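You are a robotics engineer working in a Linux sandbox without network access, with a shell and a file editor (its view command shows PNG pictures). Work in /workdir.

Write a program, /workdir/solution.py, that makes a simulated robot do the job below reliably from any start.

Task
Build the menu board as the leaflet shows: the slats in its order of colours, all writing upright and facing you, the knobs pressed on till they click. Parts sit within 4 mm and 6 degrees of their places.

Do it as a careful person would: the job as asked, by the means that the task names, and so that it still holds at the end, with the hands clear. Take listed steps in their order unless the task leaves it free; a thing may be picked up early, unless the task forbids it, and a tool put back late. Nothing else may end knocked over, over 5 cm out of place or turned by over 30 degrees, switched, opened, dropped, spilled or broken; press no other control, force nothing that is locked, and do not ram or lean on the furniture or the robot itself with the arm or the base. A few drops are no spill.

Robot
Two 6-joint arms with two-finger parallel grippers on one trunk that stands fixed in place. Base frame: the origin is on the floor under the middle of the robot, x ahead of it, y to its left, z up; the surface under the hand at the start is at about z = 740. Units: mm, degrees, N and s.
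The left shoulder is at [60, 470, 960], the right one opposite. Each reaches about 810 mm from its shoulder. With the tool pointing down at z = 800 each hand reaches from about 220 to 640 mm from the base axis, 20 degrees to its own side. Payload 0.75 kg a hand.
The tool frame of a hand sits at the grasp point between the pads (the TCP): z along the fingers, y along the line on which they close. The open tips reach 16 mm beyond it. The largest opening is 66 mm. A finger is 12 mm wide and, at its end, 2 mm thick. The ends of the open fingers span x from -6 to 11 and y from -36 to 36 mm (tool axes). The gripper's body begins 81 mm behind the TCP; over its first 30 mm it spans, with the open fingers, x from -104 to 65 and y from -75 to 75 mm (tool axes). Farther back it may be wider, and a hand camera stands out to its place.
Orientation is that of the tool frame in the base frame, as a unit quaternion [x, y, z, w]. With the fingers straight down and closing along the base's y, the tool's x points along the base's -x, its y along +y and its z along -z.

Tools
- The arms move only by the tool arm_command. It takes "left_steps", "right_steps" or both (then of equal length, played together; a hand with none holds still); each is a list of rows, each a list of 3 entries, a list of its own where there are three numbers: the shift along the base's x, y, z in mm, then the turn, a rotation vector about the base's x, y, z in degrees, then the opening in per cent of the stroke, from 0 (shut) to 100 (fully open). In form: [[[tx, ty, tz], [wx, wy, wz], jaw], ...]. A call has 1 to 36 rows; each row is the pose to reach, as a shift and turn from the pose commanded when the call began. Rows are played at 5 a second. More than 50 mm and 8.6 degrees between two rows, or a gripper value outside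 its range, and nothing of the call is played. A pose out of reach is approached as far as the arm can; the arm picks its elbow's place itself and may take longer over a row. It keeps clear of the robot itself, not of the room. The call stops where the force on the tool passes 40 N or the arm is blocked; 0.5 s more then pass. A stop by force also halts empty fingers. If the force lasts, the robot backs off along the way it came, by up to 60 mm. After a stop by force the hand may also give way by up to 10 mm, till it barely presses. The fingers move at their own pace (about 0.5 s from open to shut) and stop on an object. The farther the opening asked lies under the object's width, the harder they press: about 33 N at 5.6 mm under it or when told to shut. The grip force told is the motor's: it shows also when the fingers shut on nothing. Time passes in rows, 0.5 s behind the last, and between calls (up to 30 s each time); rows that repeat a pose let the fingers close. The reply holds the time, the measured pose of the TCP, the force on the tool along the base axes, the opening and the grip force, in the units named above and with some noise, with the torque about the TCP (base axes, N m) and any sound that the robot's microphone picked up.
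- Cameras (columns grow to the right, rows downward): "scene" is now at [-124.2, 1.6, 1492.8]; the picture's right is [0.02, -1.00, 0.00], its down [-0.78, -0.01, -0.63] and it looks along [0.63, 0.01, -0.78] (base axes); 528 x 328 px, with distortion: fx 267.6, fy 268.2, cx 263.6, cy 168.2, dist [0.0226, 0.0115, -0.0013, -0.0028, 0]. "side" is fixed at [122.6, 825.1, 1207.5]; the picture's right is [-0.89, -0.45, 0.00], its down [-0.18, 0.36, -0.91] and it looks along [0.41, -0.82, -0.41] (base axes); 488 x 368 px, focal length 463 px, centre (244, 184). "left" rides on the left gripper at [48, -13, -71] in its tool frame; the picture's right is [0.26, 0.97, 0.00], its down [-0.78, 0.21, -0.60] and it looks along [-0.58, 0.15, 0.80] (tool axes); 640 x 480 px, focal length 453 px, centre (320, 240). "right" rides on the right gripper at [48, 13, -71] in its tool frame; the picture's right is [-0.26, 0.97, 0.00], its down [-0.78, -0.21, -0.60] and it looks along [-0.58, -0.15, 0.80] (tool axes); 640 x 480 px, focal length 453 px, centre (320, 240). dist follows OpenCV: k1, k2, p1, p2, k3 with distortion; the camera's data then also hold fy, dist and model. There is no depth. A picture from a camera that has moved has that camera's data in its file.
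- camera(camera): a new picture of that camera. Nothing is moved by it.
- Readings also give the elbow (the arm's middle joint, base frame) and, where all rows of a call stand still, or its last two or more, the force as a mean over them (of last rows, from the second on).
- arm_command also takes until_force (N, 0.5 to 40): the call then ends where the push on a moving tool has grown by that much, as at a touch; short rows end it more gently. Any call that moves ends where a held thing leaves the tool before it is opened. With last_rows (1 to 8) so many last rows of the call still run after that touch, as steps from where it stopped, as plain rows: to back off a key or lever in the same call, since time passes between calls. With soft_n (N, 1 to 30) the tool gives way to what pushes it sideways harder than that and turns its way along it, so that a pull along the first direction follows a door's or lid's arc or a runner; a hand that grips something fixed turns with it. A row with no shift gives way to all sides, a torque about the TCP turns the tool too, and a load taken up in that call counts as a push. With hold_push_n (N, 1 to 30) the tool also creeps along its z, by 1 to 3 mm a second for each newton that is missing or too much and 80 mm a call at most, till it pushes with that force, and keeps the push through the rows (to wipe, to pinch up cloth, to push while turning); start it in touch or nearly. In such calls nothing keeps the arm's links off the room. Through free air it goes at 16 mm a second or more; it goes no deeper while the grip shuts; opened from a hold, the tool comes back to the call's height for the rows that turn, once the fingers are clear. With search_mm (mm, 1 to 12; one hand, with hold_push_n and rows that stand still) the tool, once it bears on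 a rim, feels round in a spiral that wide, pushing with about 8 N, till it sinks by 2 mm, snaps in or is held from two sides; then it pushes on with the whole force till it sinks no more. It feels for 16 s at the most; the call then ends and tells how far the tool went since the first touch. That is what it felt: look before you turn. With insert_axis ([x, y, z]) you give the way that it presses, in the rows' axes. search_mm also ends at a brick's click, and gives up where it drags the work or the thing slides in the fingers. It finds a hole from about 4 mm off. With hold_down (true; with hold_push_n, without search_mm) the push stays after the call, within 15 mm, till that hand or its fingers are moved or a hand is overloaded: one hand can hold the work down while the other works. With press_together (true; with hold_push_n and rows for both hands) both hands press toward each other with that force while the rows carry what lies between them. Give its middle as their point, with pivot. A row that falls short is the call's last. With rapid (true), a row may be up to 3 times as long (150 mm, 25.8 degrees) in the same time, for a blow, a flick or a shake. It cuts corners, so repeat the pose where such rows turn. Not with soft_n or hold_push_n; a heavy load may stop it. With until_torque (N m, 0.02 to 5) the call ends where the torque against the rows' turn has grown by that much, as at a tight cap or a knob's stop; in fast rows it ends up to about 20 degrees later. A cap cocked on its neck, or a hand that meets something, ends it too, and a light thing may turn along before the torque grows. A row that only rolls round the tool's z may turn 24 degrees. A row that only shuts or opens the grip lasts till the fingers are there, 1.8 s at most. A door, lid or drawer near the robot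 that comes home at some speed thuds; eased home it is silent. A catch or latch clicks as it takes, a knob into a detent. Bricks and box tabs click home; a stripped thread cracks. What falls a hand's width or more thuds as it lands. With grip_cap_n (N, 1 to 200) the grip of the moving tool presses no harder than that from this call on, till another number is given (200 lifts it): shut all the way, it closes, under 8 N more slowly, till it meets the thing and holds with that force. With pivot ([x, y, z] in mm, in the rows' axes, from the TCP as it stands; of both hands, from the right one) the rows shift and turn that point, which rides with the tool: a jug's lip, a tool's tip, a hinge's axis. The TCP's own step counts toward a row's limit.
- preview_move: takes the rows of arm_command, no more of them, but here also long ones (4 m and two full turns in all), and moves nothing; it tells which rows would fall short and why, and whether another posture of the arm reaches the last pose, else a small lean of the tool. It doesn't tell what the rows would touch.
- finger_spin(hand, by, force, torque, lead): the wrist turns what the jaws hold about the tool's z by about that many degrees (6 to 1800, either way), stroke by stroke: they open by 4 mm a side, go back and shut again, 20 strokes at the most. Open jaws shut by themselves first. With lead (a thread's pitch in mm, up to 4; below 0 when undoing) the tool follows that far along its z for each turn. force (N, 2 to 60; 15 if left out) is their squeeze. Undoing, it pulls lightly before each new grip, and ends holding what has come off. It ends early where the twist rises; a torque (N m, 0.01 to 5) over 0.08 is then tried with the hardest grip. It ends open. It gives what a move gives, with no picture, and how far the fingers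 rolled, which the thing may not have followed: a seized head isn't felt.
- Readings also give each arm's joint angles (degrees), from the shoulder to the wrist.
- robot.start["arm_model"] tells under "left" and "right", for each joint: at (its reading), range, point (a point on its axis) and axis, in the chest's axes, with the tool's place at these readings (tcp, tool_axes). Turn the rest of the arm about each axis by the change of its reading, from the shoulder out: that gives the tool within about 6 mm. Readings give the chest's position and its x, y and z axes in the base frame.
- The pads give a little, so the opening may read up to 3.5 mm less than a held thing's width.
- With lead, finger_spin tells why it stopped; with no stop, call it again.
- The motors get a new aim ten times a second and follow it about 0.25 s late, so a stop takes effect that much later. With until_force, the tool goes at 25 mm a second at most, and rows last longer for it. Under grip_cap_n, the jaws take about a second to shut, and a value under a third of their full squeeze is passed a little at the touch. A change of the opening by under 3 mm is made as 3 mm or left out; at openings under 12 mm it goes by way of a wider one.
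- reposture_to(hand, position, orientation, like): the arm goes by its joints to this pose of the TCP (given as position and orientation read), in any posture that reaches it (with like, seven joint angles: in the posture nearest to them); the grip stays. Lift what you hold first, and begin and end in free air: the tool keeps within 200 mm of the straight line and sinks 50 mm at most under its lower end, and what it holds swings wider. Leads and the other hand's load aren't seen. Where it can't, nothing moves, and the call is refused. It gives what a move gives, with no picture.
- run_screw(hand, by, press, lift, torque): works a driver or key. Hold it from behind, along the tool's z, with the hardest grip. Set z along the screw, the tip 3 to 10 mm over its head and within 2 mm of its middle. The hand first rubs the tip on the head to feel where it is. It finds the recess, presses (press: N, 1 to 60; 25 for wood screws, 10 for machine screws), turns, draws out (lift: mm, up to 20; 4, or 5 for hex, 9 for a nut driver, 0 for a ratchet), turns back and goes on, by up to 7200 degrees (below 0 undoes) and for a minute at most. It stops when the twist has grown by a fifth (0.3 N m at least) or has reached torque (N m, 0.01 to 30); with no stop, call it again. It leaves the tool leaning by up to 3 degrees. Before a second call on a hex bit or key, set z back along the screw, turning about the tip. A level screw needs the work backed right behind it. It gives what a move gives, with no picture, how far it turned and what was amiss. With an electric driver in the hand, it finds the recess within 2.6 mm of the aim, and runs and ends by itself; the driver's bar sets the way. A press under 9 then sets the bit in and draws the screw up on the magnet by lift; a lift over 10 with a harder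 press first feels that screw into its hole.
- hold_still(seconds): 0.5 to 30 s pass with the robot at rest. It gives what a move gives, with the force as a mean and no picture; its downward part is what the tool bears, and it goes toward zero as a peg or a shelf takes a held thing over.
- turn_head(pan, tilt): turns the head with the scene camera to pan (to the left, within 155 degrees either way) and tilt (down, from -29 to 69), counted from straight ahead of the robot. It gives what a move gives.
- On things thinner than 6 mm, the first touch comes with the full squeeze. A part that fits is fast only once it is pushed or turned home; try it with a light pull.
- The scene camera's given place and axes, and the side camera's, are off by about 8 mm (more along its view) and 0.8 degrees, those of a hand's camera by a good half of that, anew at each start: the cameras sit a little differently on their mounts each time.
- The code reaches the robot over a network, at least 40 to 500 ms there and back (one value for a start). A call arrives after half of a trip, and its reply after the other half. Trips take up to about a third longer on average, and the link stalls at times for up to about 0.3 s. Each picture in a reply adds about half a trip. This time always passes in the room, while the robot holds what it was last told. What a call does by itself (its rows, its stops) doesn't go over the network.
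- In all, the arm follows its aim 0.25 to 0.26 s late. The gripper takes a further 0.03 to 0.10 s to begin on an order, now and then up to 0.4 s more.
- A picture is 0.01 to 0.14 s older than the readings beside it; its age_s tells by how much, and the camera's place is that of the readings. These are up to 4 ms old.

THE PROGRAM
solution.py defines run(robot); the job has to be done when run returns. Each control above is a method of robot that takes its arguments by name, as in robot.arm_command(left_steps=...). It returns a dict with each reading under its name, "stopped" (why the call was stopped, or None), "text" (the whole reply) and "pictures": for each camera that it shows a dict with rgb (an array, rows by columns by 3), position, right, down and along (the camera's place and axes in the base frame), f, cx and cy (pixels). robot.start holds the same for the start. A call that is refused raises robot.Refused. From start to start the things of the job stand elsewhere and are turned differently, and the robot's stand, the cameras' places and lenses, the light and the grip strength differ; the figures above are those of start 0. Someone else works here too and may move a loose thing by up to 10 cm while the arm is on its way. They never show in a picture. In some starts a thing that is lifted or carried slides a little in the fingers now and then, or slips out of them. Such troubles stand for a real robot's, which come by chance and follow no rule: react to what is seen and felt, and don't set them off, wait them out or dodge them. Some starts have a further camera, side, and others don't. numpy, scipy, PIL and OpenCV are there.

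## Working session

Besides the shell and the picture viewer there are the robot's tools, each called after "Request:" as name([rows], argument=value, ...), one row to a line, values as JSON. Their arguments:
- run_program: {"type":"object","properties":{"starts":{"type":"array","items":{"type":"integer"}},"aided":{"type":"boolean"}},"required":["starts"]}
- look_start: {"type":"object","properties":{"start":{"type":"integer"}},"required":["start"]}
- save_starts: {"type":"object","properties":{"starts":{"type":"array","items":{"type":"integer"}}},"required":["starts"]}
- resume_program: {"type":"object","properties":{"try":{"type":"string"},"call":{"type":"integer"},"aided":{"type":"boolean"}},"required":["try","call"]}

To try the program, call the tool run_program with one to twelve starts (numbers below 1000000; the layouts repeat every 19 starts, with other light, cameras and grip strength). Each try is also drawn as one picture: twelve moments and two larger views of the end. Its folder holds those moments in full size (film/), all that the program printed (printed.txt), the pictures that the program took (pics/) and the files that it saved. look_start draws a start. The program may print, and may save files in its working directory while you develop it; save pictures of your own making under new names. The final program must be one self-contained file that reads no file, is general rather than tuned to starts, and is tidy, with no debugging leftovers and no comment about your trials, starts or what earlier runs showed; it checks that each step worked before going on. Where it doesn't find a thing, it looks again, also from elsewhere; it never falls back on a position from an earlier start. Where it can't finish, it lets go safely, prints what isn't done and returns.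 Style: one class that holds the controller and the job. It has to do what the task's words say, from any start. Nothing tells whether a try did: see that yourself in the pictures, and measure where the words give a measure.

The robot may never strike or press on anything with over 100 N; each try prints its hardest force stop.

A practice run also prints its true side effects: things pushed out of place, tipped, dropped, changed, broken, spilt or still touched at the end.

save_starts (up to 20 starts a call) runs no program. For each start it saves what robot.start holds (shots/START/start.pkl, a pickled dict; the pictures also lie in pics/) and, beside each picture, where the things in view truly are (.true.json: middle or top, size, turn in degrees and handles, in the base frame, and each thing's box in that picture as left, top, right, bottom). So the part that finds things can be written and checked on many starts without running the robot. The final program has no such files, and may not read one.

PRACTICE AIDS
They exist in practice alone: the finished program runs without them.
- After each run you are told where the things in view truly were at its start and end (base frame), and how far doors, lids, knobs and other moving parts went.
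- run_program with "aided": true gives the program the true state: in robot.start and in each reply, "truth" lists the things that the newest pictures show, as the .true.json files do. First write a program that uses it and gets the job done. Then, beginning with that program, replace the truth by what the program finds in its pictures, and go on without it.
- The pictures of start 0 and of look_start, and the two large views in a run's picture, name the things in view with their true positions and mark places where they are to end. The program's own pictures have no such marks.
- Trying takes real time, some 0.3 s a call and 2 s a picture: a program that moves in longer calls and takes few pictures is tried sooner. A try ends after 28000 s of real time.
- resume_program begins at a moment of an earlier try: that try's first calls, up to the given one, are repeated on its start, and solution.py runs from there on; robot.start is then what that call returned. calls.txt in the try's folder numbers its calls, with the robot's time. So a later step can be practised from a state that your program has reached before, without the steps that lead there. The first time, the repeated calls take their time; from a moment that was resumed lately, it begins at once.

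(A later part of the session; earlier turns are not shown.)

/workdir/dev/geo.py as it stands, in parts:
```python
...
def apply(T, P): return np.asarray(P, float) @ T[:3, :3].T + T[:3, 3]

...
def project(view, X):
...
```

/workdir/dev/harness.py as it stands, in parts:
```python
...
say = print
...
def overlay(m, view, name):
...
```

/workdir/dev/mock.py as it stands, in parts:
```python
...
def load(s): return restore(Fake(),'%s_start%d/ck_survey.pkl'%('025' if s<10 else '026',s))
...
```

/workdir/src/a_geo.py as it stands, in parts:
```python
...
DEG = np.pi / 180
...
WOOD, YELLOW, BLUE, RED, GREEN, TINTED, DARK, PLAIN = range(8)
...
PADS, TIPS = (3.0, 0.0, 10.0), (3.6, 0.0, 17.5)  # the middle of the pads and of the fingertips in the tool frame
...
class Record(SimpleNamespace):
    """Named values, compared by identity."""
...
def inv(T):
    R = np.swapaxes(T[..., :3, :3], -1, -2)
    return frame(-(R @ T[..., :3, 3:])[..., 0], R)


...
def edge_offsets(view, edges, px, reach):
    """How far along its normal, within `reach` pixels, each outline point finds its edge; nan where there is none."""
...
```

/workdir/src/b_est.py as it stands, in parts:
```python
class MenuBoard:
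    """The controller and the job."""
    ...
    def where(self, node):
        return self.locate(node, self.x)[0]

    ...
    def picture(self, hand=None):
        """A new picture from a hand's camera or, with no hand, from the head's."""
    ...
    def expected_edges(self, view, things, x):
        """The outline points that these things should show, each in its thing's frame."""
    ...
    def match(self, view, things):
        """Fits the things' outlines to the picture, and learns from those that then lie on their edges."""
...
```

View /workdir/dev/a.png

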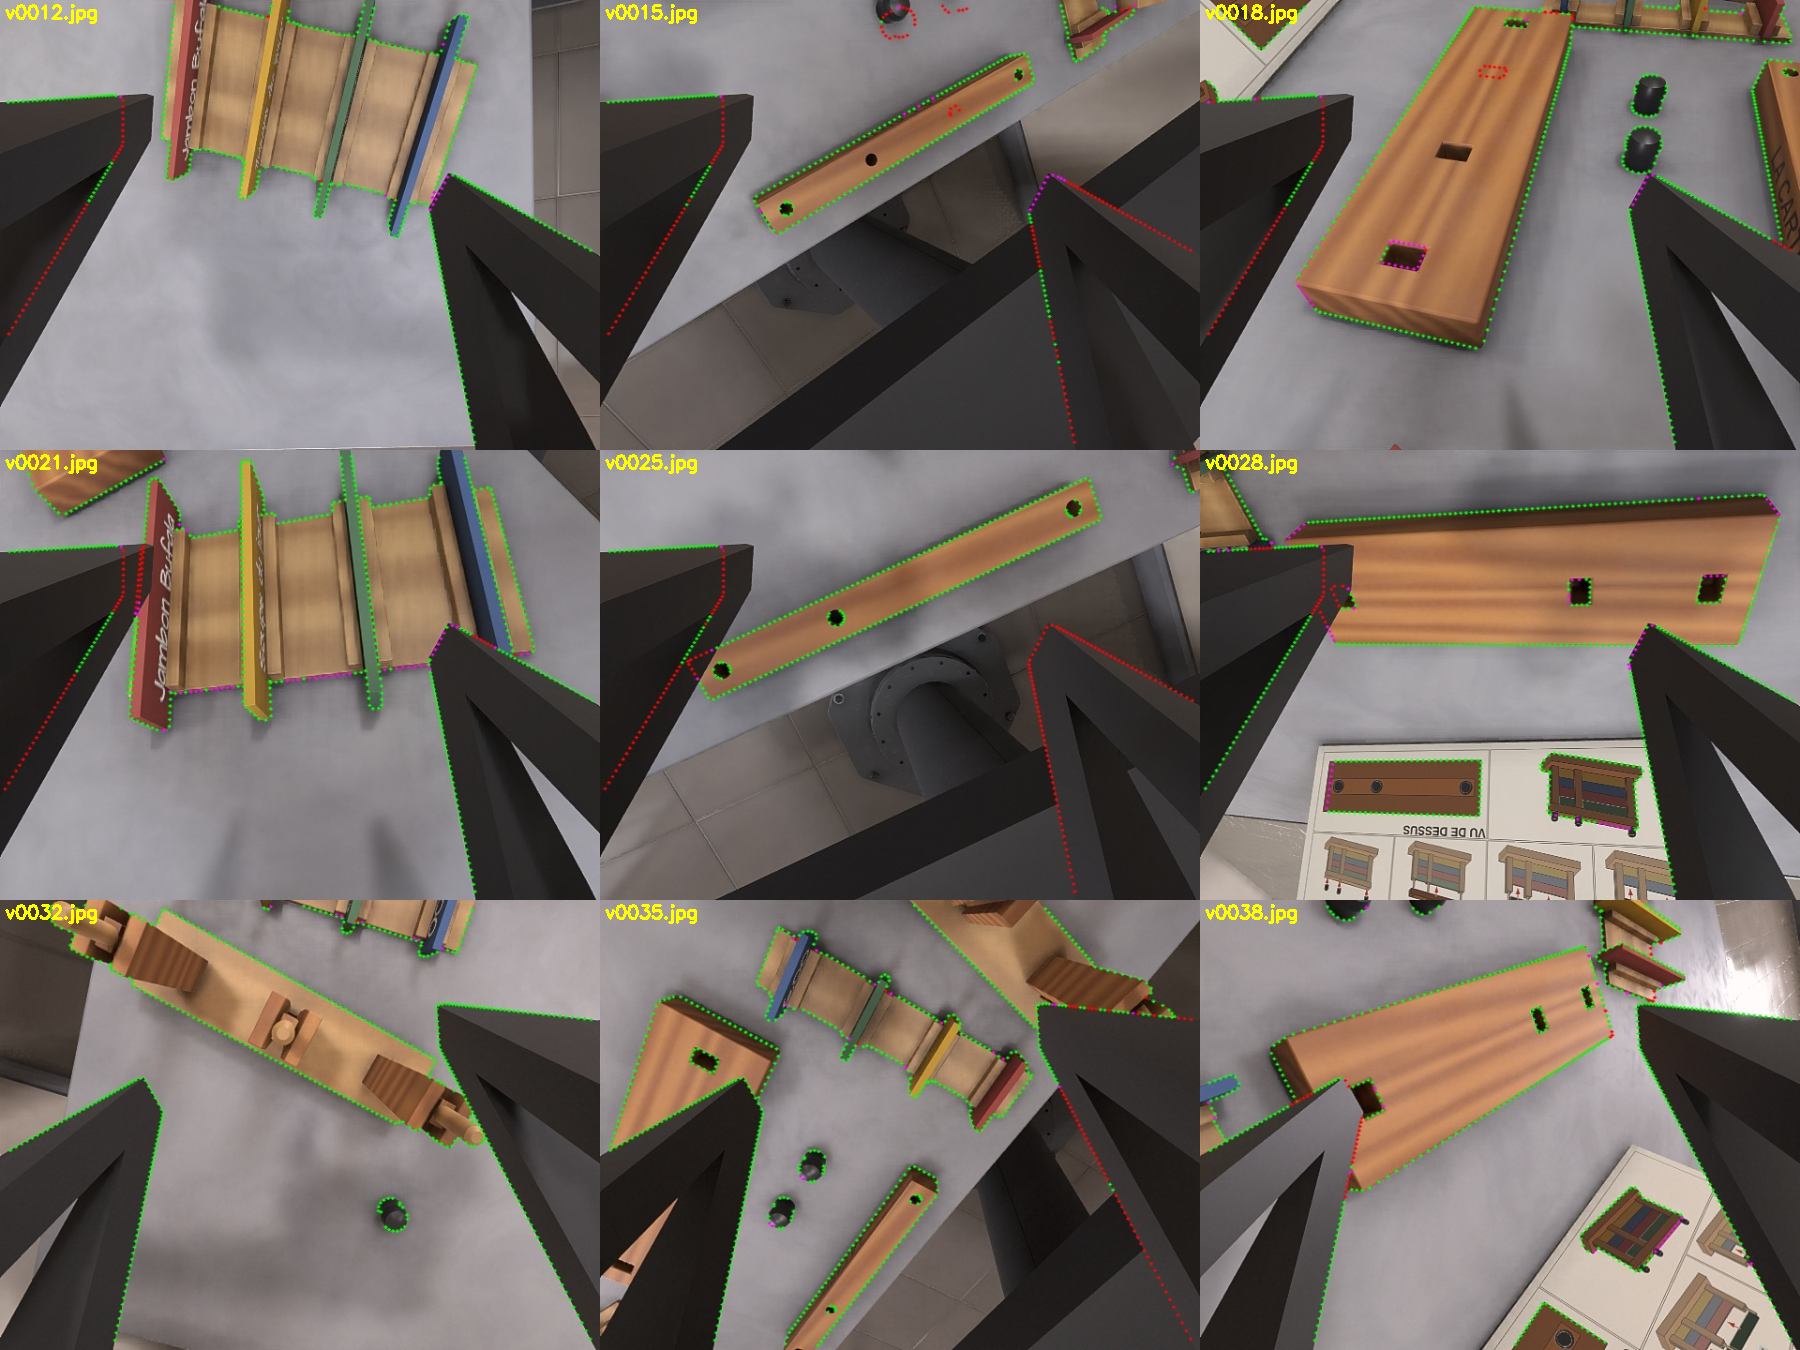

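Request:
save_starts(starts=[93,74,75,77,80,81,82,83,84,85,86,87,88,89,91,92,94,95,96,97])

```text
shots/93: start.pkl, pics/000_scene.true.json, pics/000_right.true.json, pics/000_left.true.json, pics/000_side.true.json
shots/74: start.pkl, pics/000_scene.true.json, pics/000_right.true.json, pics/000_left.true.json, pics/000_side.true.json
shots/75: start.pkl, pics/000_scene.true.json, pics/000_right.true.json, pics/000_left.true.json, pics/000_side.true.json
shots/77: start.pkl, pics/000_scene.true.json, pics/000_right.true.json, pics/000_left.true.json, pics/000_side.true.json
shots/80: start.pkl, pics/000_scene.true.json, pics/000_right.true.json, pics/000_left.true.json, pics/000_side.true.json
shots/81: start.pkl, pics/000_scene.true.json, pics/000_right.true.json, pics/000_left.true.json, pics/000_side.true.json
shots/82: start.pkl, pics/000_scene.true.json, pics/000_right.true.json, pics/000_left.true.json, pics/000_side.true.json
shots/83: start.pkl, pics/000_scene.true.json, pics/000_right.true.json, pics/000_left.true.json, pics/000_side.true.json
shots/84: start.pkl, pics/000_scene.true.json, pics/000_right.true.json, pics/000_left.true.json, pics/000_side.true.json
shots/85: start.pkl, pics/000_scene.true.json, pics/000_right.true.json, pics/000_left.true.json, pics/000_side.true.json
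shots/86: start.pkl, pics/000_scene.true.json, pics/000_right.true.json, pics/000_left.true.json, pics/000_side.true.json
shots/87: start.pkl, pics/000_scene.true.json, pics/000_right.true.json, pics/000_left.true.json, pics/000_side.true.json
shots/88: start.pkl, pics/000_scene.true.json, pics/000_right.true.json, pics/000_left.true.json, pics/000_side.true.json
shots/89: start.pkl, pics/000_scene.true.json, pics/000_right.true.json, pics/000_left.true.json, pics/000_side.true.json
shots/91: start.pkl, pics/000_scene.true.json, pics/000_right.true.json, pics/000_left.true.json, pics/000_side.true.json
shots/92: start.pkl, pics/000_scene.true.json, pics/000_right.true.json, pics/000_left.true.json, pics/000_side.true.json
shots/94: start.pkl, pics/000_scene.true.json, pics/000_right.true.json, pics/000_left.true.json, pics/000_side.true.json
shots/95: start.pkl, pics/000_scene.true.json, pics/000_right.true.json, pics/000_left.true.json, pics/000_side.true.json
shots/96: start.pkl, pics/000_scene.true.json, pics/000_right.true.json, pics/000_left.true.json, pics/000_side.true.json
shots/97: start.pkl, pics/000_scene.true.json, pics/000_right.true.json, pics/000_left.true.json, pics/000_side.true.json
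```

```bash
cd /workdir && sed -n 290,470p src/a_geo.py; cat dev/base.py; sed -n 1,40p dev/t57.py
```

```text
    return frame(data["position"], Rotation.from_matrix(np.column_stack([data["right"], data["down"], data["along"]])).as_matrix())


def ramp(value, low, high):
    return np.clip((value - low) / (high - low), 0, 1)


def colour_cast(view):
    """Log colour ratios of the table's grey; nan where little of it shows."""
    spots = grid(range(280, 700, 5), range(-520, 460, 5))
    pixels = pixels_at(view, np.moveaxis(cv2.blur(view.rgb, (3, 3)), 2, 0), spots[in_picture(view, *project(view, spots))]).T + 4
    ratios = np.log(pixels[:, ::2] / pixels[:, 1:2])[pixels.mean(1) > 60]
    grey = np.zeros(2)
    for radius in (0.25, 0.12, 0.07, 0.07):
        near = np.linalg.norm(ratios - grey, axis=1) < radius
        grey = np.median(ratios[near], axis=0) if near.sum() > 100 else np.full(2, np.nan)
    return grey


def paint_maps(rgb, grey):
    """For each paint, how much each pixel looks like it."""
    image = cv2.GaussianBlur(rgb, (0, 0), 0.8) + 4
    u = np.log(image[..., 0] / image[..., 1]) - np.float32(grey[0])
    v = np.log(image[..., 2] / image[..., 1]) - np.float32(grey[1])
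    light = image.mean(2)
    strength, hue = np.hypot(u, v) * ramp(light, 10, 34), np.degrees(np.arctan2(v, u))
    bands = ((-51, 18, 0.2, 0.36), (-80, 11, 0.4, 0.6), (125, 35, 0.08, 0.2), (-8, 22, 0.25, 0.45), (-135, 32, 0.15, 0.3))
    maps = [ramp(np.abs((hue - middle + 180) % 360 - 180), half + 4, half - 4) * ramp(strength, low, high) for middle, half, low, high in bands]
    tinted = cv2.dilate(np.max(maps, axis=0), np.ones((3, 3)))
    return np.stack(maps + [tinted, -np.log(light) / 0.7]).astype(np.float32)


def project(view, points):
    """Pixels and depths of points."""
    local = (points - view.T[:3, 3]) @ view.T[:3, :3]
    x, y = np.moveaxis(local[..., :2] / np.maximum(local[..., 2:], 1.0), -1, 0)
    if view.dist is not None:
        k1, k2, p1, p2, k3 = view.dist
        r2 = np.minimum(x * x + y * y, 3)
        gain = 1 + r2 * (k1 + r2 * (k2 + r2 * k3))
        x, y = x * gain + 2 * p1 * x * y + p2 * (r2 + 2 * x * x), y * gain + p1 * (r2 + 2 * y * y) + 2 * p2 * x * y
    return np.stack([x, y], -1) * view.f + view.centre, local[..., 2]


def pixel_motion(view, points):
    """How the points' pixels move under a twist about the base origin, (n, 2, 6)."""
    local = (points - view.T[:3, 3]) @ view.T[:3, :3]
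    slope = (view.T[:3, :2].T - (local[:, :2] / local[:, 2:])[:, :, None] * view.T[:3, 2]) * (view.f / local[:, 2:])[:, :, None]
    return np.concatenate([slope, np.cross(points[:, None], slope)], 2)


def in_picture(view, px, depth, border=5):
    return (depth > 20) & (px >= border).all(-1) & (px < np.array(view.size) - border).all(-1)


def pixels_at(view, image, points):
    column, row = project(view, points)[0].round().astype(int).T
    return image[..., row, column]


def cast(eye, rays, placed):
    """Distance (in ray lengths) and index of the first solid that each ray meets."""
    nearest, which = np.full(len(rays), np.inf), np.full(len(rays), -1)
    unit = rays / np.linalg.norm(rays, axis=1, keepdims=True)
    for k, (body, T) in enumerate(placed):
        origin = (eye - T[:3, 3]) @ T[:3, :3]
        towards = T[:3, :3] @ (body.middle - origin)
        i = np.flatnonzero(towards @ towards - np.maximum(unit @ towards, 0) ** 2 < body.radius ** 2)
        if len(i):
            slope = rays[i] @ (T[:3, :3] @ body.planes[:, :3].T)
            slope[np.abs(slope) < 1e-9] = 1e-9
            t = -(body.planes[:, :3] @ origin + body.planes[:, 3]) / slope
            enter, leave = np.where(slope < 0, t, -np.inf).max(1), np.where(slope >= 0, t, np.inf).min(1)
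            hit = (enter < leave) & (enter > 0) & (enter < nearest[i])
            nearest[i[hit]], which[i[hit]] = enter[hit], k
    return nearest, which


def behind_balls(eye, points, balls, beyond=0.0):
    """Which points are covered by one of the balls (x, y, z, radius) that lies less than `beyond` past them."""
    rays = points - eye
    length = np.linalg.norm(rays, axis=-1, keepdims=True)
    towards = balls[:, :3] - eye
    along = (rays / length) @ towards.T
    return (((towards ** 2).sum(1) - along ** 2 < balls[:, 3] ** 2) & (along > 0) & (along < length + beyond)).any(-1)


def some(edges, chosen):
    return Record(**{name: value[chosen] for name, value in vars(edges).items()})


def outline(view, placed, spacing, border=5):
    """Points, `spacing` pixels apart, on the visible outlines where a solid stands against another paint."""
    eye, rows = view.T[:3, 3], [np.zeros((0, 7))]
    for k, (body, T) in enumerate(placed):
        facing = body.faces[:, :3] @ ((eye - T[:3, 3]) @ T[:3, :3]) + body.faces[:, 3] > 0
        rim = body.edges[facing[body.edges[:, 2]] != facing[body.edges[:, 3]]]
        if body.paint == PLAIN or not len(rim):
            continue
        corners = apply(T, body.points) - eye
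        a, b = corners[rim[:, 0]], corners[rim[:, 1]]
        side = np.cross(a, b)
        size = np.linalg.norm(side, axis=1) + 1e-9
        pixels = view.f[0] * size / np.linalg.norm(a + b, axis=1) * 2 / np.maximum((a + b) @ view.T[:3, 2] / 2, 40)
        count = (pixels / spacing + np.arange(len(rim)) * 0.618 % 1).astype(int)
        i = np.repeat(np.arange(len(rim)), count)
        share = (np.arange(len(i)) - (np.cumsum(count) - count)[i] + 0.5) / count[i]
        side *= (-np.sign(side @ (corners.mean(0))) / size)[:, None]
        rows.append(np.column_stack([eye + a[i] + share[:, None] * (b - a)[i], side[i], np.full(len(i), k)]))
    rows = np.vstack(rows)
    px, depth = project(view, rows[:, :3])
    shown = in_picture(view, px, depth, border)
    rows, depth = rows[shown], depth[shown]
    points, side, index = rows[:, :3], rows[:, 3:6], rows[:, 6].astype(int)
    normal = side @ view.T[:3, :2]
    normal /= np.linalg.norm(normal, axis=1, keepdims=True)
    pixel = side * (depth / view.f[0])[:, None]
    paints = np.array([body.paint for body, _ in placed] + [-1])
    _, inner = cast(eye, points - 1.5 * pixel - eye, placed)
    distance, outer = cast(eye, points + 3 * pixel - eye, placed)
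    edges = Record(points=points, normal=normal, solid=index, paint=paints[index], depth=depth)
    return some(edges, (inner == index) & (distance > 0.97) & (paints[outer] != paints[index]))


def contrast(view, edges, px, width):
    """How much more of its paint lies just inside than just outside of each outline point, for stacks of trial pixels."""
    def paint_at(where):
        column, row = (np.clip(where[..., k] + 0.5, 0, view.size[k] - 1).astype(int) for k in (0, 1))
        return view.maps[edges.paint, row, column]
    return np.clip(paint_at(px - width * edges.normal) - paint_at(px + width * edges.normal), -0.5, 1)


def scan(view, placed, spots, turns, width):
    """How well solids that are placed round the origin fit the picture, when moved to each spot with each turn."""
    distance = np.linalg.norm(spots - view.T[:3, 3], axis=1).mean()
    cells = np.unique((spots - spots.min(0)) // (distance / 3.5), axis=0, return_inverse=True)[1].ravel()
    scores = np.zeros((len(spots), len(turns)))
    for cell, k in itertools.product(range(cells.max() + 1), range(len(turns))):
        middle = spots[cells == cell].mean(0)
        there = frame(middle, rot(turns[k] * Z))
        edges = outline(view, [(body, there @ T) for body, T in placed], view.spacing / 1.5, -300)
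        edges = some(edges, slice(None, None, len(edges.paint) // 110 + 1))
        px, depth = project(view, edges.points + (spots[cells == cell] - middle)[:, None])
        fit = contrast(view, edges, px, max(width * view.f[0] / distance, 1.3)) * in_picture(view, px, depth)
        scores[cells == cell, k] = fit.sum(1) / max(len(edges.paint), 6)
    return scores


def grid(xs, ys, z=TABLE):
    return np.array(list(itertools.product(xs, ys, [z])), float)


def edge_offsets(view, edges, px, reach):
    """How far along its normal, within `reach` pixels, each outline point finds its edge; nan where there is none."""
    def sample(image, where):
        where = where.astype(np.float32)
        return cv2.remap(image, where[..., 0], where[..., 1], cv2.INTER_LINEAR, borderMode=cv2.BORDER_REPLICATE)
    span = np.ceil(reach.max()) + 4
    steps = np.arange(-span, span + 0.1, 0.5)
    line = px[:, None] + steps[:, None] * edges.normal[:, None]
    profile = np.zeros(line.shape[:2], np.float32)
    for paint in np.unique(edges.paint):
        profile[edges.paint == paint] = sample(view.maps[paint], line[edges.paint == paint])
    broad, sharp = np.zeros_like(profile), np.zeros_like(profile)
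    broad[:, 4:-4], sharp[:, 2:-2] = profile[:, :-8] - profile[:, 8:], profile[:, :-4] - profile[:, 4:]
    share = steps / reach[:, None]
    best = ((np.minimum(broad, 1) + 0.5 * np.minimum(sharp, 1)) * (1 - 0.3 * share ** 2) * (np.abs(share) <= 1)).argmax(1).clip(7, len(steps) - 8)
    each = np.arange(len(best))
    window = line[each[:, None], best[:, None] + np.arange(-5, 6)]
    tangent = edges.normal[:, None, ::-1] * (1, -1)
    colours = sum(sample(view.rgb, window + k * tangent) for k in (-1.5, 0, 1.5)) / 3
    change = colours[:, :2].mean(1) - colours[:, -2:].mean(1)
    slope = np.einsum("nkc,nc->nk", colours[:, :-1] - colours[:, 1:], change)
    slope = np.maximum(slope - 0.35 * slope.max(1, keepdims=True), 0)
    offset = steps[best] + 0.5 * (slope @ (np.arange(10) - 4.5)) / (slope.sum(1) + 1e-6)
    return np.where((broad[each, best] > 0.4) & (np.linalg.norm(change, axis=1) > 8), offset, np.nan)


def clue_at(view, points):
    """What the picture says for (up to 1) or against (down to -1) the sought part being at these points."""
    px, depth = project(view, points)
import numpy as np, pickle, time
from scipy.spatial.transform import Rotation as Rot
def down(yaw, pitch=0.0):
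    "tool pointing down, turned by yaw about base z; pitch>0 leans the fingers forward (away from camera side)"
    R0=np.array([[-1,0,0],[0,1,0],[0,0,-1.]])
    return Rot.from_euler('z',yaw,degrees=True).as_matrix()@Rot.from_euler('y',-pitch,degrees=True).as_matrix()@R0
class B:
    def __init__(s,robot):
        s.r=robot; s.last=robot.start; s.cmd={}; s.jaw={'left':100,'right':100}; s.log=[]
        for h in ('left','right'):
            s.cmd[h]=s.pose(h)
    def pose(s,h,rep=None):
        rep=rep or s.last
        return np.array(rep[h+'_position'],float),Rot.from_quat(rep[h+'_orientation']).as_matrix()
    def rows(s,h,p,R,jaw,n=None,step=40,rstep=8):
        p0,R0=s.cmd[h]
        d=np.array(p,float)-p0; w=Rot.from_matrix(R@R0.T).as_rotvec(degrees=True)
        n=n or int(max(1,np.ceil(np.linalg.norm(d)/step),np.ceil(np.linalg.norm(w)/rstep)))
        return [[list(map(float,d*k/n)),list(map(float,w*k/n)),jaw] for k in range(1,n+1)]
    def move(s,h,p,R=None,jaw=None,n=None,hold=0,**kw):
        R=s.cmd[h][1] if R is None else R
        jaw=s.jaw[h] if jaw is None else jaw
        rows=s.rows(h,p,R,jaw,n); rows+=[rows[-1]]*hold
        s.last=s.r.arm_command(**{h+'_steps':rows},**kw)
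        s.cmd[h]=(np.array(p,float),R); s.jaw[h]=jaw
        return s.last
    def snap(s,h,tag=''):
        rep=s.r.camera(camera=h)
        d={k:v for k,v in s.last.items() if k not in('pictures','text','arm_model')}
        s.log.append(dict(hand=h,tag=tag,read=d,pic=rep['pictures'][h],truth=rep.get('truth'),cmd=dict(s.cmd)))
    def save(s):
        pickle.dump(dict(log=s.log,model=s.r.start['arm_model']),open('log.pkl','wb'))
def aim(target,dist,yaw,pitch,hand):
    "pose whose camera looks at target (a little above the centre of the picture)"
    R=down(yaw,pitch); sg=1 if hand=='right' else -1
    cam=np.array([48,13*sg,-71.]); d=np.array([-0.42,-0.11*sg,0.9]); d/=np.linalg.norm(d)
    return np.array(target,float)-R@(cam+d*dist),R
def wrist_ok(h,p,R,lim=585):
    w=p-200*R[:,2]; return 250<np.linalg.norm(w-[60,470 if h=='left' else -470,960])<lim
exec(open('mock.py').read())
def fake_view_of(m,points,distance,hands=None,margin=25,low=40,facing=0*Z):
    for hand in hands or sorted(m.hands, key=lambda hand: np.linalg.norm(hand.shoulder[:3, 3] - points.mean(0))):
        m.other(hand).q=PARKED.copy()
        for q in itertools.chain.from_iterable(m.viewpoints(hand, points, distance * k, margin, low, facing)[:2] for k in (1, 1.4, 1.9)):
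            try: m.route(hand,q,margin)
            except Failed: continue
            hand.q=q;hand.visited.append(q);hand.tool.solids=finger_shapes(hand.gap);m.count+=1
            return Record(hand=hand,camera=hand.camera,T=m.where(hand.camera),size=(640,480),rgb=np.ones((480,640,3),np.float32),f=np.array([453.,453]),centre=np.array([319.5,239.5]),dist=None,fingers=[hand.tool])
    print('no view')
MenuBoard.view_of=fake_view_of
for s in range(int(sys.argv[1]),19,2):
    m=load(s);m.count=0;t0=time.time()
    for h in m.hands: h.q=PARKED.copy();h.gap=65.9
    for kind in ('price','dish'): m.note_writing(m.group(m.racks[kind])[1:])
    print(s,'views',m.count,np.array([np.isfinite(t.writing).mean() for t in m.slats]),'x',round(min(m.where(t)[0,3] for t in m.slats)),'%.1fs'%(time.time()-t0),flush=True)
```

```bash
cd /workdir/dev && cat mock.py; cat > t58.py <<'E'
import glob,pickle,sys,os,time
src=''.join(open(p).read() for p in sorted(glob.glob('/workdir/src/[a-y]_*.py')))
__name__='offline'
exec(src+open('/workdir/dev/harness.py').read())
class Still:
    Refused=KeyError
    def __init__(s,n): s.start=pickle.load(open('/workdir/shots/%d/start.pkl'%n,'rb')); s.start.setdefault('text','')
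    def hold_still(s,**k): return s.start
    def camera(s,camera): return s.start
starts=sorted(int(d) for d in os.listdir('/workdir/shots'))
if len(sys.argv)>1 and sys.argv[1]=='old':
  for n in starts:
    m=MenuBoard(Still(n));out=[]
    for h in m.hands:
        v=m.picture(h);m.match(v,[h.tool]);g,c,ok=v.matched[h.tool]
        out.append('%s %3d/%3d %5s %s'%(h.name,g,c,ok,np.r_[m.x[h.camera.slot][:3],m.x[h.camera.slot][3:]/DEG]))
        overlay(m,v,'/tmp/f_%d_%s'%(n,h.name))
    say(n,*out)
E
python3 t58.py old
```

```text
exec(open('/workdir/dev/t15.py').read())
def load(s): return restore(Fake(),'%s_start%d/ck_survey.pkl'%('025' if s<10 else '026',s))
K=0.36
def px(p): return (int((560-p[1])*K*16),int((880-p[0])*K*16))
def poly(im,T,solids,col,fill=False):
    c=apply(T,corners_of(solids));h=cv2.convexHull(np.array([px(p) for p in c]))
    cv2.fillPoly(im,[h],col,cv2.LINE_AA,4) if fill else cv2.polylines(im,[h],True,col,1,cv2.LINE_AA,4)
def draw(m,title=''):
    im=np.full((int(720*K),int(1160*K),3),245,np.uint8)
    for h in m.hands: cv2.circle(im,px(h.shoulder[:3,3]),int(590*K*16),(200,200,200),1,cv2.LINE_AA,4)
    for t in m.things:
        col={'foot':(60,140,200),'rail':(0,160,0),'knob':(0,0,0),'leaflet':(220,200,200),'post':(0,0,200),'dish':(200,0,0),'price':(200,0,0)}.get(t.kind,(160,160,160))
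        poly(im,m.where(t),t.solids,col,True)
        if t.kind in('foot','rail'): cv2.circle(im,px(apply(m.where(t),[(45,0,0)])[0]),32,(255,255,255),-1,cv2.LINE_AA,4)
    cv2.putText(im,title,(4,14),0,.45,(0,0,0));cv2.rectangle(im,(0,0),im.shape[1::-1],(0,0,0))
    return im
def save(ims,name,cols=4):
    ims=ims+[np.zeros_like(ims[0])]*(-len(ims)%cols);cv2.imwrite(name,np.vstack([np.hstack(ims[i:i+cols]) for i in range(0,len(ims),cols)]))
0 left 172/175  True [-0.22  0.25 -2.71  0.17  0.19 -0.03] right 170/170  True [ 2.02 -0.94 -4.61  0.   -0.04 -0.16]
1 left 163/178  True [-2.6  -2.2   3.4  -0.09  0.07 -0.13] right 152/167  True [-4.7   1.28  4.72 -0.34 -0.13  0.2 ]
2 left 160/164  True [ 2.96  2.43 11.24 -0.56  0.34 -0.32] right 163/171  True [ 5.18  2.89 -5.81 -0.78 -0.09  0.45]
3 left 165/171  True [ 0.34 -4.05 -3.29 -0.15 -0.1   0.27] right 167/169  True [-3.41 -3.3   3.73  0.05 -0.35 -0.32]
4 left 166/171  True [ 2.99 -1.15 -6.74 -0.23  0.13 -0.1 ] right 167/173  True [-1.27  1.6   7.32  0.13 -0.03  0.22]
5 left 173/173  True [ 3.17  3.03  0.06 -0.27  0.06  0.23] right 172/172  True [-2.19  1.3  -1.34 -0.02 -0.24 -0.34]
6 left 148/170  True [ 4.01  1.01 -0.63 -0.32  0.33 -0.16] right 169/172  True [-0.39  8.48 -3.49 -0.26 -0.1  -0.27]
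7 left 163/168  True [ 3.45 -1.56  5.59 -0.42  0.33  0.15] right 173/176  True [ 0.34 -2.57 -1.14  0.02 -0.06  0.11]
8 left 157/168  True [ 0.47 -1.25 -8.12 -0.02  0.07 -0.35] right 166/174  True [-1.5   1.   -1.68 -0.31 -0.4   0.18]
9 left 167/170  True [ 3.58  0.94 -0.59 -0.07  0.01 -0.32] right 172/172  True [ 4.2   4.09 -2.84  0.09  0.04 -0.11]
10 left 171/171  True [ 3.58  0.82  4.94 -0.16  0.28  0.28] right 166/175  True [ 0.85  0.61 -1.42 -0.03  0.02 -0.05]
11 left 174/176  True [-0.14  0.88  5.39 -0.64 -0.24  0.4 ] right 169/171  True [-0.87 -2.85  4.84  0.03  0.1   0.46]
12 left 161/169  True [-3.39 -1.03 -8.83 -0.25  0.06 -0.02] right 165/174  True [ 5.45 -3.55  7.28  0.38 -0.18 -0.37]
13 left 161/165  True [ 4.32  5.29  5.16 -0.13  0.42  0.07] right 173/177  True [ 0.38  1.46 -0.02 -0.29 -0.02  0.28]
14 left 170/176  True [ 0.11  1.06 -1.75 -0.23 -0.31 -0.34] right 170/170  True [-2.81 -2.72  3.75 -0.1   0.08 -0.03]
15 left 151/168  True [  2.01  -2.42 -11.8   -0.36   0.38  -0.4 ] right 163/167  True [ 1.9  -5.26 -9.9   0.27  0.46 -0.14]
16 left 157/171  True [ 1.76  2.75  3.55 -0.66  0.19  0.44] right 167/179  True [ 2.84  1.17  6.34 -0.67  0.1  -0.54]
17 left 166/171  True [-0.6  -6.38 -0.11 -0.07  0.31 -0.18] right 164/170  True [-2.65  1.44 -7.42  0.3  -0.35 -0.17]
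18 left 168/172  True [-2.32 -7.1   6.01 -0.02  0.29  0.16] right 162/170  True [ 7.36 -2.46 -2.21  0.38 -0.16  0.28]
73 left 155/171  True [ 3.67  2.18  5.6   0.16 -0.74  0.09] right 166/174  True [-1.59 -1.2   7.19 -0.32 -0.21  0.34]
74 left 166/171  True [ 2.88  2.44  0.76 -0.13  0.08  0.14] right 159/165  True [-6.06 -0.01 -2.92  0.61 -0.38  0.05]
75 left 163/175  True [-2.65  0.93 -1.18 -0.49 -0.31 -0.54] right 170/172  True [-3.12  5.57 -1.39 -0.14 -0.19  0.34]
76 left 173/177  True [-1.75  2.77 12.44 -0.53  0.54  0.18] right 153/167  True [-1.7  -5.32 -1.18  0.4   1.1  -0.64]
77 left 165/171  True [ 0.02 -1.47 -3.31  0.21  0.5   0.41] right 166/169  True [-1.48  1.76 -8.44  0.01 -0.31  0.27]
78 left 163/172  True [-0.75 -6.94  2.16  0.39 -0.03  0.23] right 176/176  True [ 4.37  0.07 -0.47  0.15 -0.26  0.04]
79 left 167/173  True [-1.14 -3.31  3.45 -0.28  0.47 -0.09] right 175/179  True [ 3.03  1.95  3.11 -0.35 -0.52  0.19]
80 left 165/169  True [-2.39 -5.27 -5.86 -0.06  0.36 -0.06] right 171/176  True [ 3.61 -3.81  5.67 -0.06  0.31  0.25]
81 left 170/174  True [ 0.66  0.31  4.88 -0.05  0.49  0.37] right 170/173  True [ 4.87  1.39 -0.97  0.05  0.06 -0.14]
82 left 163/182  True [-5.72  5.62  6.46 -0.15  0.51 -0.32] right 169/173  True [-1.53 -5.45 -0.13 -0.32 -0.17  0.18]
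83 left 168/174  True [-0.46  1.62 -2.2  -0.24  0.32  0.  ] right 166/172  True [-1.24  1.37 -5.36 -0.19  0.01  0.42]
84 left 162/173  True [ 1.97 -0.14  6.33 -0.23 -0.15  0.09] right 166/170  True [-4.6  -3.65 -4.74  0.34 -0.06 -0.02]
85 left 174/176  True [-2.57 -2.96  3.45 -0.11  0.1  -0.52] right 172/173  True [ 3.72 -1.57 -2.25 -0.13 -0.34  0.2 ]
86 left 167/172  True [ 3.34  0.18 -5.41  0.49  0.35  0.5 ] right 172/173  True [-1.18 -0.77 -2.87  0.32 -0.26 -0.02]
87 left 171/171  True [ 2.25 -0.05  5.23  0.19  0.35 -0.33] right 159/167  True [-4.86 -0.23  6.07 -0.06 -0.27 -0.02]
88 left 166/173  True [ 0.29  0.36  7.2  -0.05 -0.1  -0.25] right 161/170  True [ 4.46  1.56 -4.98  0.21 -0.23  0.26]
89 left 167/175  True [ 1.79  1.1  -4.4  -0.03 -0.32  0.33] right 161/167  True [ 4.79  2.84 -9.36 -0.29 -0.15  0.06]
90 left 162/174  True [-0.86 -0.63  4.28  0.11 -0.04 -0.11] right 176/176  True [ 9.21  1.21  1.34 -0.22 -0.35  0.17]
91 left 169/182  True [-3.58  0.99  8.99 -0.21 -0.23  0.07] right 172/175  True [ 0.42  8.77  2.4  -0.21 -0.58  0.4 ]
92 left 167/173  True [ 0.26 -3.4  -5.12 -0.27  0.3  -0.55] right 166/167  True [-3.43 -0.57  3.74 -0.05 -0.3   0.38]
93 left 149/165  True [ 3.47 -2.89 10.59 -0.07 -0.95  0.32] right 166/177  True [ 2.18 -2.69  2.81 -0.41  0.05  0.13]
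94 left 162/172  True [ 3.63  2.99 -1.92 -0.01  0.05  0.14] right 165/174  True [-0.59 -0.92 -0.17 -0.28 -0.14  0.04]
95 left 170/172  True [ 2.01 -2.07 -1.94  0.19 -0.24 -0.1 ] right 173/174  True [ 1.8   1.82  4.16  0.01 -0.17  0.02]
96 left 165/169  True [ 1.8  -5.55  1.63 -0.14  0.29  0.25] right 174/174  True [ 4.28 -4.39  2.48 -0.04 -0.47 -0.56]
97 left 169/176  True [-4.61  3.67 -1.62 -0.4   0.4   0.11] right 171/172  True [-1.77 -1.98  3.04 -0.42  0.02 -0.73]
```

```bash
cd /workdir/dev && python3 - <<'E'
import cv2,numpy as np
fs=['93_left','76_right','73_left','6_left','15_left','1_right']
ims=[]
for f in fs:
    im=cv2.imread('/tmp/f_%s.jpg'%f);cv2.putText(im,f,(5,18),0,.6,(0,255,255),2);ims.append(im)
cv2.imwrite('a.png',np.vstack([np.hstack(ims[i:i+3]) for i in range(0,6,3)]))
E
```

```text
(no output)
```

View /workdir/dev/a.png

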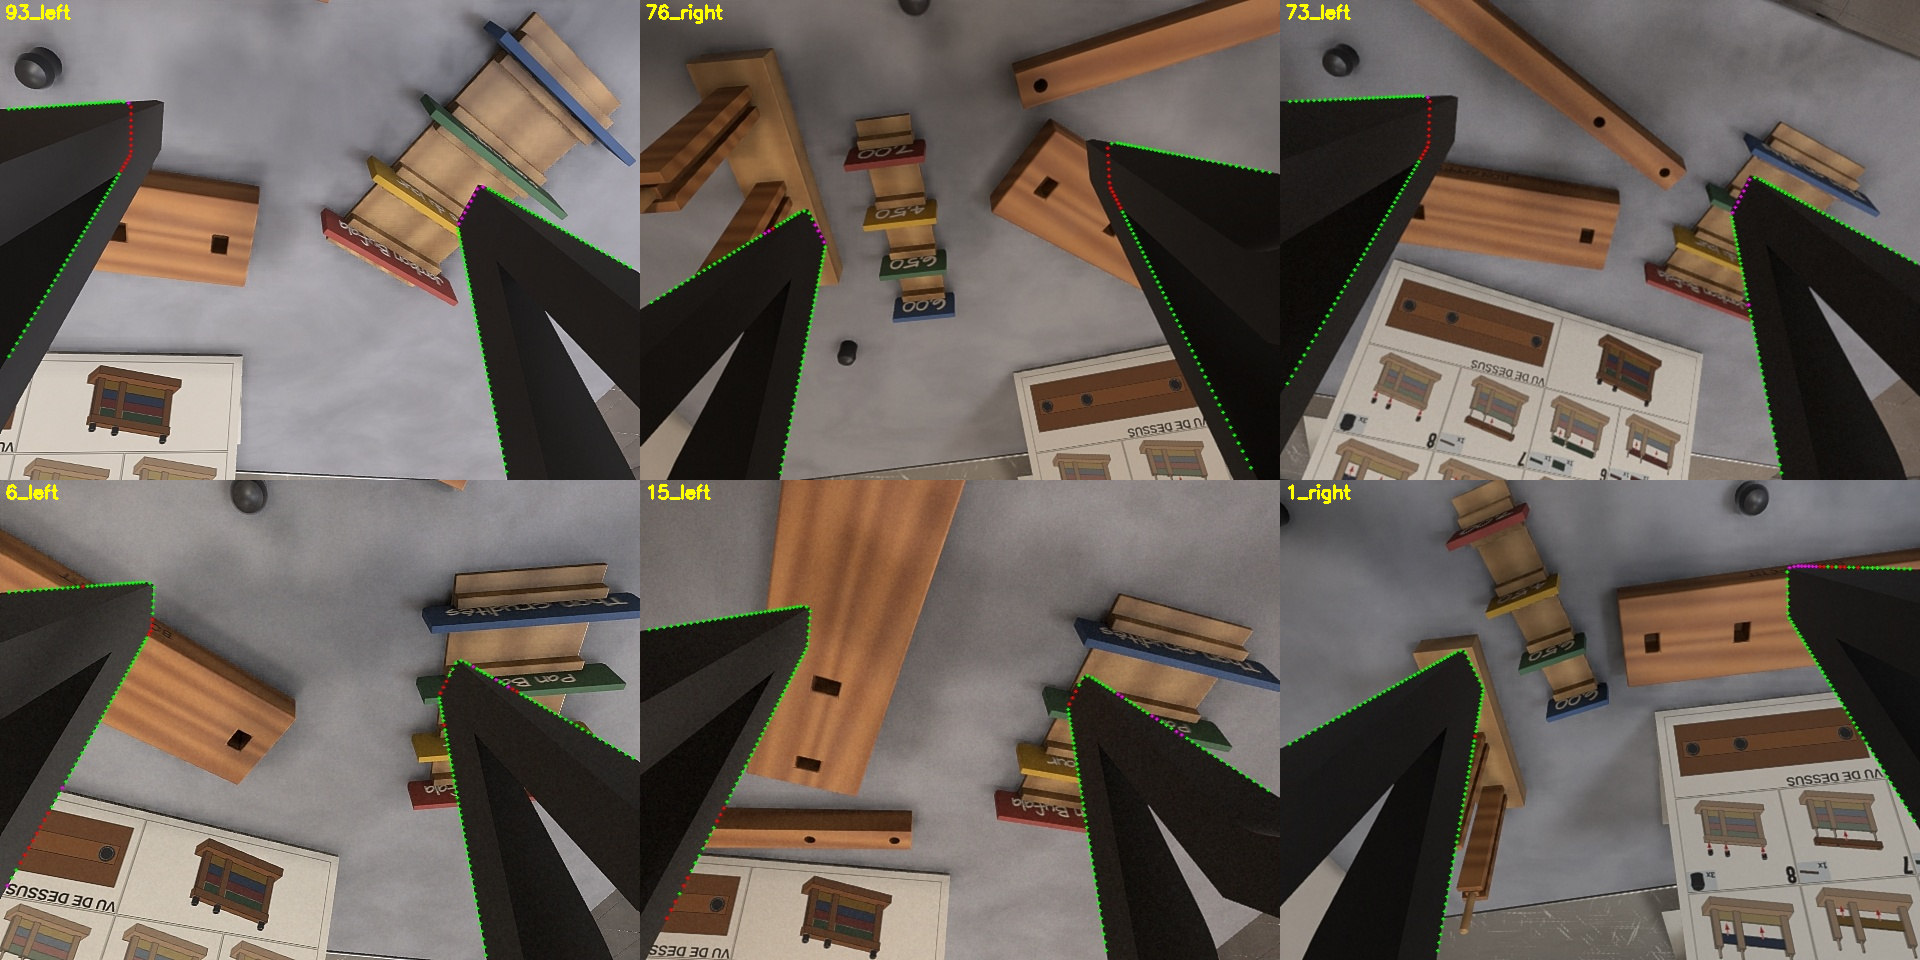

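Request:
save_starts(starts=[20,21,22,23,24,25,26,27,28,29,30,31,32,33,34,35,36,37,38,39])

```text
shots/20: start.pkl, pics/000_scene.true.json, pics/000_right.true.json, pics/000_left.true.json, pics/000_side.true.json
shots/21: start.pkl, pics/000_scene.true.json, pics/000_right.true.json, pics/000_left.true.json, pics/000_side.true.json
shots/22: start.pkl, pics/000_scene.true.json, pics/000_right.true.json, pics/000_left.true.json, pics/000_side.true.json
shots/23: start.pkl, pics/000_scene.true.json, pics/000_right.true.json, pics/000_left.true.json, pics/000_side.true.json
shots/24: start.pkl, pics/000_scene.true.json, pics/000_right.true.json, pics/000_left.true.json, pics/000_side.true.json
shots/25: start.pkl, pics/000_scene.true.json, pics/000_right.true.json, pics/000_left.true.json, pics/000_side.true.json
shots/26: start.pkl, pics/000_scene.true.json, pics/000_right.true.json, pics/000_left.true.json, pics/000_side.true.json
shots/27: start.pkl, pics/000_scene.true.json, pics/000_right.true.json, pics/000_left.true.json, pics/000_side.true.json
shots/28: start.pkl, pics/000_scene.true.json, pics/000_right.true.json, pics/000_left.true.json, pics/000_side.true.json
shots/29: start.pkl, pics/000_scene.true.json, pics/000_right.true.json, pics/000_left.true.json, pics/000_side.true.json
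shots/30: start.pkl, pics/000_scene.true.json, pics/000_right.true.json, pics/000_left.true.json, pics/000_side.true.json
shots/31: start.pkl, pics/000_scene.true.json, pics/000_right.true.json, pics/000_left.true.json, pics/000_side.true.json
shots/32: start.pkl, pics/000_scene.true.json, pics/000_right.true.json, pics/000_left.true.json, pics/000_side.true.json
shots/33: start.pkl, pics/000_scene.true.json, pics/000_right.true.json, pics/000_left.true.json, pics/000_side.true.json
shots/34: start.pkl, pics/000_scene.true.json, pics/000_right.true.json, pics/000_left.true.json, pics/000_side.true.json
shots/35: start.pkl, pics/000_scene.true.json, pics/000_right.true.json, pics/000_left.true.json, pics/000_side.true.json
shots/36: start.pkl, pics/000_scene.true.json, pics/000_right.true.json, pics/000_left.true.json, pics/000_side.true.json
shots/37: start.pkl, pics/000_scene.true.json, pics/000_right.true.json, pics/000_left.true.json, pics/000_side.true.json
shots/38: start.pkl, pics/000_scene.true.json, pics/000_right.true.json, pics/000_left.true.json, pics/000_side.true.json
shots/39: start.pkl, pics/000_scene.true.json, pics/000_right.true.json, pics/000_left.true.json, pics/000_side.true.json
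```

Request:
save_starts(starts=[40,41,42,43,44,45,46,47,48,49,50,51,52,53,54,55,56,57,58,59])

```text
shots/40: start.pkl, pics/000_scene.true.json, pics/000_right.true.json, pics/000_left.true.json, pics/000_side.true.json
shots/41: start.pkl, pics/000_scene.true.json, pics/000_right.true.json, pics/000_left.true.json, pics/000_side.true.json
shots/42: start.pkl, pics/000_scene.true.json, pics/000_right.true.json, pics/000_left.true.json, pics/000_side.true.json
shots/43: start.pkl, pics/000_scene.true.json, pics/000_right.true.json, pics/000_left.true.json, pics/000_side.true.json
shots/44: start.pkl, pics/000_scene.true.json, pics/000_right.true.json, pics/000_left.true.json, pics/000_side.true.json
shots/45: start.pkl, pics/000_scene.true.json, pics/000_right.true.json, pics/000_left.true.json, pics/000_side.true.json
shots/46: start.pkl, pics/000_scene.true.json, pics/000_right.true.json, pics/000_left.true.json, pics/000_side.true.json
shots/47: start.pkl, pics/000_scene.true.json, pics/000_right.true.json, pics/000_left.true.json, pics/000_side.true.json
shots/48: start.pkl, pics/000_scene.true.json, pics/000_right.true.json, pics/000_left.true.json, pics/000_side.true.json
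shots/49: start.pkl, pics/000_scene.true.json, pics/000_right.true.json, pics/000_left.true.json, pics/000_side.true.json
shots/50: start.pkl, pics/000_scene.true.json, pics/000_right.true.json, pics/000_left.true.json, pics/000_side.true.json
shots/51: start.pkl, pics/000_scene.true.json, pics/000_right.true.json, pics/000_left.true.json, pics/000_side.true.json
shots/52: start.pkl, pics/000_scene.true.json, pics/000_right.true.json, pics/000_left.true.json, pics/000_side.true.json
shots/53: start.pkl, pics/000_scene.true.json, pics/000_right.true.json, pics/000_left.true.json, pics/000_side.true.json
shots/54: start.pkl, pics/000_scene.true.json, pics/000_right.true.json, pics/000_left.true.json, pics/000_side.true.json
shots/55: start.pkl, pics/000_scene.true.json, pics/000_right.true.json, pics/000_left.true.json, pics/000_side.true.json
shots/56: start.pkl, pics/000_scene.true.json, pics/000_right.true.json, pics/000_left.true.json, pics/000_side.true.json
shots/57: start.pkl, pics/000_scene.true.json, pics/000_right.true.json, pics/000_left.true.json, pics/000_side.true.json
shots/58: start.pkl, pics/000_scene.true.json, pics/000_right.true.json, pics/000_left.true.json, pics/000_side.true.json
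shots/59: start.pkl, pics/000_scene.true.json, pics/000_right.true.json, pics/000_left.true.json, pics/000_side.true.json
```

```bash
cd /workdir/dev && cat > t59.py <<'E'
exec(open('t58.py').read().replace("sys.argv[1]=='old'","0"))
def tips(m,v,h):
    e=m.expected_edges(v,[h.tool],m.x);px=project(v,e.points)[0];off=edge_offsets(v,e,px,np.full(len(px),3.));hit=np.abs(off)<1.3
    tip=e.local[:,2]>16.5
    return hit.mean(),[int(hit[tip&(e.local[:,1]*s>0)].sum()) for s in(-1,1)]
res={}
for n in starts[int(sys.argv[1])::2]:
  for name in('left','right'):
    row=[]
    for cap_ in (9,1.5,1.2,0.9):
        m=MenuBoard(Still(n));h=getattr(m,name);v=m.picture(h)
        maps=v.maps.copy();maps[DARK]=np.minimum(maps[DARK],np.quantile(maps[DARK],.33)+cap_)
        w=Record(**{**vars(v),'maps':maps});m.match(w,v.fingers)
        f,t=tips(m,v,h);row.append((w.matched[h.tool][0]/w.matched[h.tool][1],f,t,apply(inv(m.where(h.camera))@m.where(h.tool),[TIPS])[0]))
    ref=np.median([r[3] for r in row],0);d=[np.linalg.norm(r[3]-row[2][3]) for r in row]
    res[n,name]=row
    if max(d)>0.5 or min(r[0] for r in row)<0.75 or min(min(r[2]) for r in row)<2: say(n,name,*['| %.2f %.2f %s d%.1f'%(r[0],r[1],r[2],x) for r,x in zip(row,d)])
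say(len(res))
E
(python3 t59.py 0 > /tmp/a.txt & python3 t59.py 1 > /tmp/b.txt; wait; cat /tmp/a.txt /tmp/b.txt)
```

```text
6 left | 0.87 0.87 [7, 6] d0.0 | 0.81 0.87 [7, 6] d0.0 | 0.78 0.87 [7, 6] d0.0 | 0.66 0.87 [7, 6] d0.0
18 left | 0.98 0.96 [9, 10] d0.0 | 0.87 0.96 [9, 10] d0.0 | 0.82 0.97 [9, 10] d0.0 | 0.73 0.97 [9, 10] d0.0
18 right | 0.95 0.94 [7, 10] d0.0 | 0.92 0.94 [7, 10] d0.0 | 0.81 0.94 [7, 10] d0.0 | 0.69 0.95 [8, 10] d0.0
39 right | 0.95 0.94 [8, 11] d0.0 | 0.86 0.94 [8, 11] d0.0 | 0.79 0.94 [8, 11] d0.0 | 0.67 0.94 [8, 11] d0.0
76 right | 0.92 0.90 [7, 2] d7.3 | 0.94 0.97 [9, 9] d0.0 | 0.91 0.97 [9, 9] d0.0 | 0.85 0.97 [9, 9] d0.0
82 left | 0.90 0.86 [9, 9] d0.0 | 0.86 0.86 [9, 9] d0.0 | 0.77 0.86 [9, 9] d0.0 | 0.70 0.86 [9, 9] d0.0
84 left | 0.94 0.93 [10, 10] d0.0 | 0.88 0.93 [10, 10] d0.0 | 0.83 0.93 [10, 10] d0.0 | 0.68 0.93 [10, 10] d0.0
84
1 left | 0.92 0.90 [10, 7] d0.0 | 0.88 0.90 [10, 7] d0.0 | 0.80 0.91 [10, 7] d0.0 | 0.72 0.90 [10, 7] d0.0
1 right | 0.91 0.91 [10, 8] d0.0 | 0.87 0.91 [10, 8] d0.0 | 0.78 0.90 [10, 8] d0.0 | 0.72 0.90 [10, 8] d0.0
24 right | 0.93 0.92 [9, 10] d0.0 | 0.90 0.92 [9, 10] d0.0 | 0.83 0.91 [9, 10] d0.0 | 0.64 0.91 [9, 10] d0.0
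32 left | 0.98 0.97 [10, 10] d0.0 | 0.93 0.97 [10, 10] d0.0 | 0.86 0.97 [10, 10] d0.0 | 0.73 0.97 [10, 10] d0.0
36 right | 0.99 0.98 [9, 9] d0.0 | 0.90 0.98 [9, 9] d0.0 | 0.77 0.98 [8, 9] d0.0 | 0.74 0.98 [8, 9] d0.0
42 left | 0.95 0.94 [9, 6] d0.0 | 0.88 0.94 [9, 6] d0.0 | 0.79 0.94 [9, 6] d0.0 | 0.74 0.94 [9, 6] d0.0
44 left | 0.94 0.94 [10, 10] d0.0 | 0.86 0.94 [10, 10] d0.0 | 0.79 0.94 [10, 10] d0.0 | 0.74 0.94 [10, 10] d0.0
46 left | 0.86 0.85 [8, 9] d0.1 | 0.78 0.73 [1, 9] d0.6 | 0.68 0.80 [8, 9] d0.0 | 0.63 0.81 [8, 9] d0.0
73 left | 0.91 0.89 [3, 3] d8.9 | 0.94 0.97 [10, 9] d0.0 | 0.92 0.97 [10, 9] d0.0 | 0.90 0.97 [10, 9] d0.0
93 left | 0.90 0.87 [2, 3] d9.0 | 0.94 0.94 [11, 9] d0.0 | 0.94 0.94 [11, 9] d0.0 | 0.92 0.94 [11, 9] d0.0
84
```

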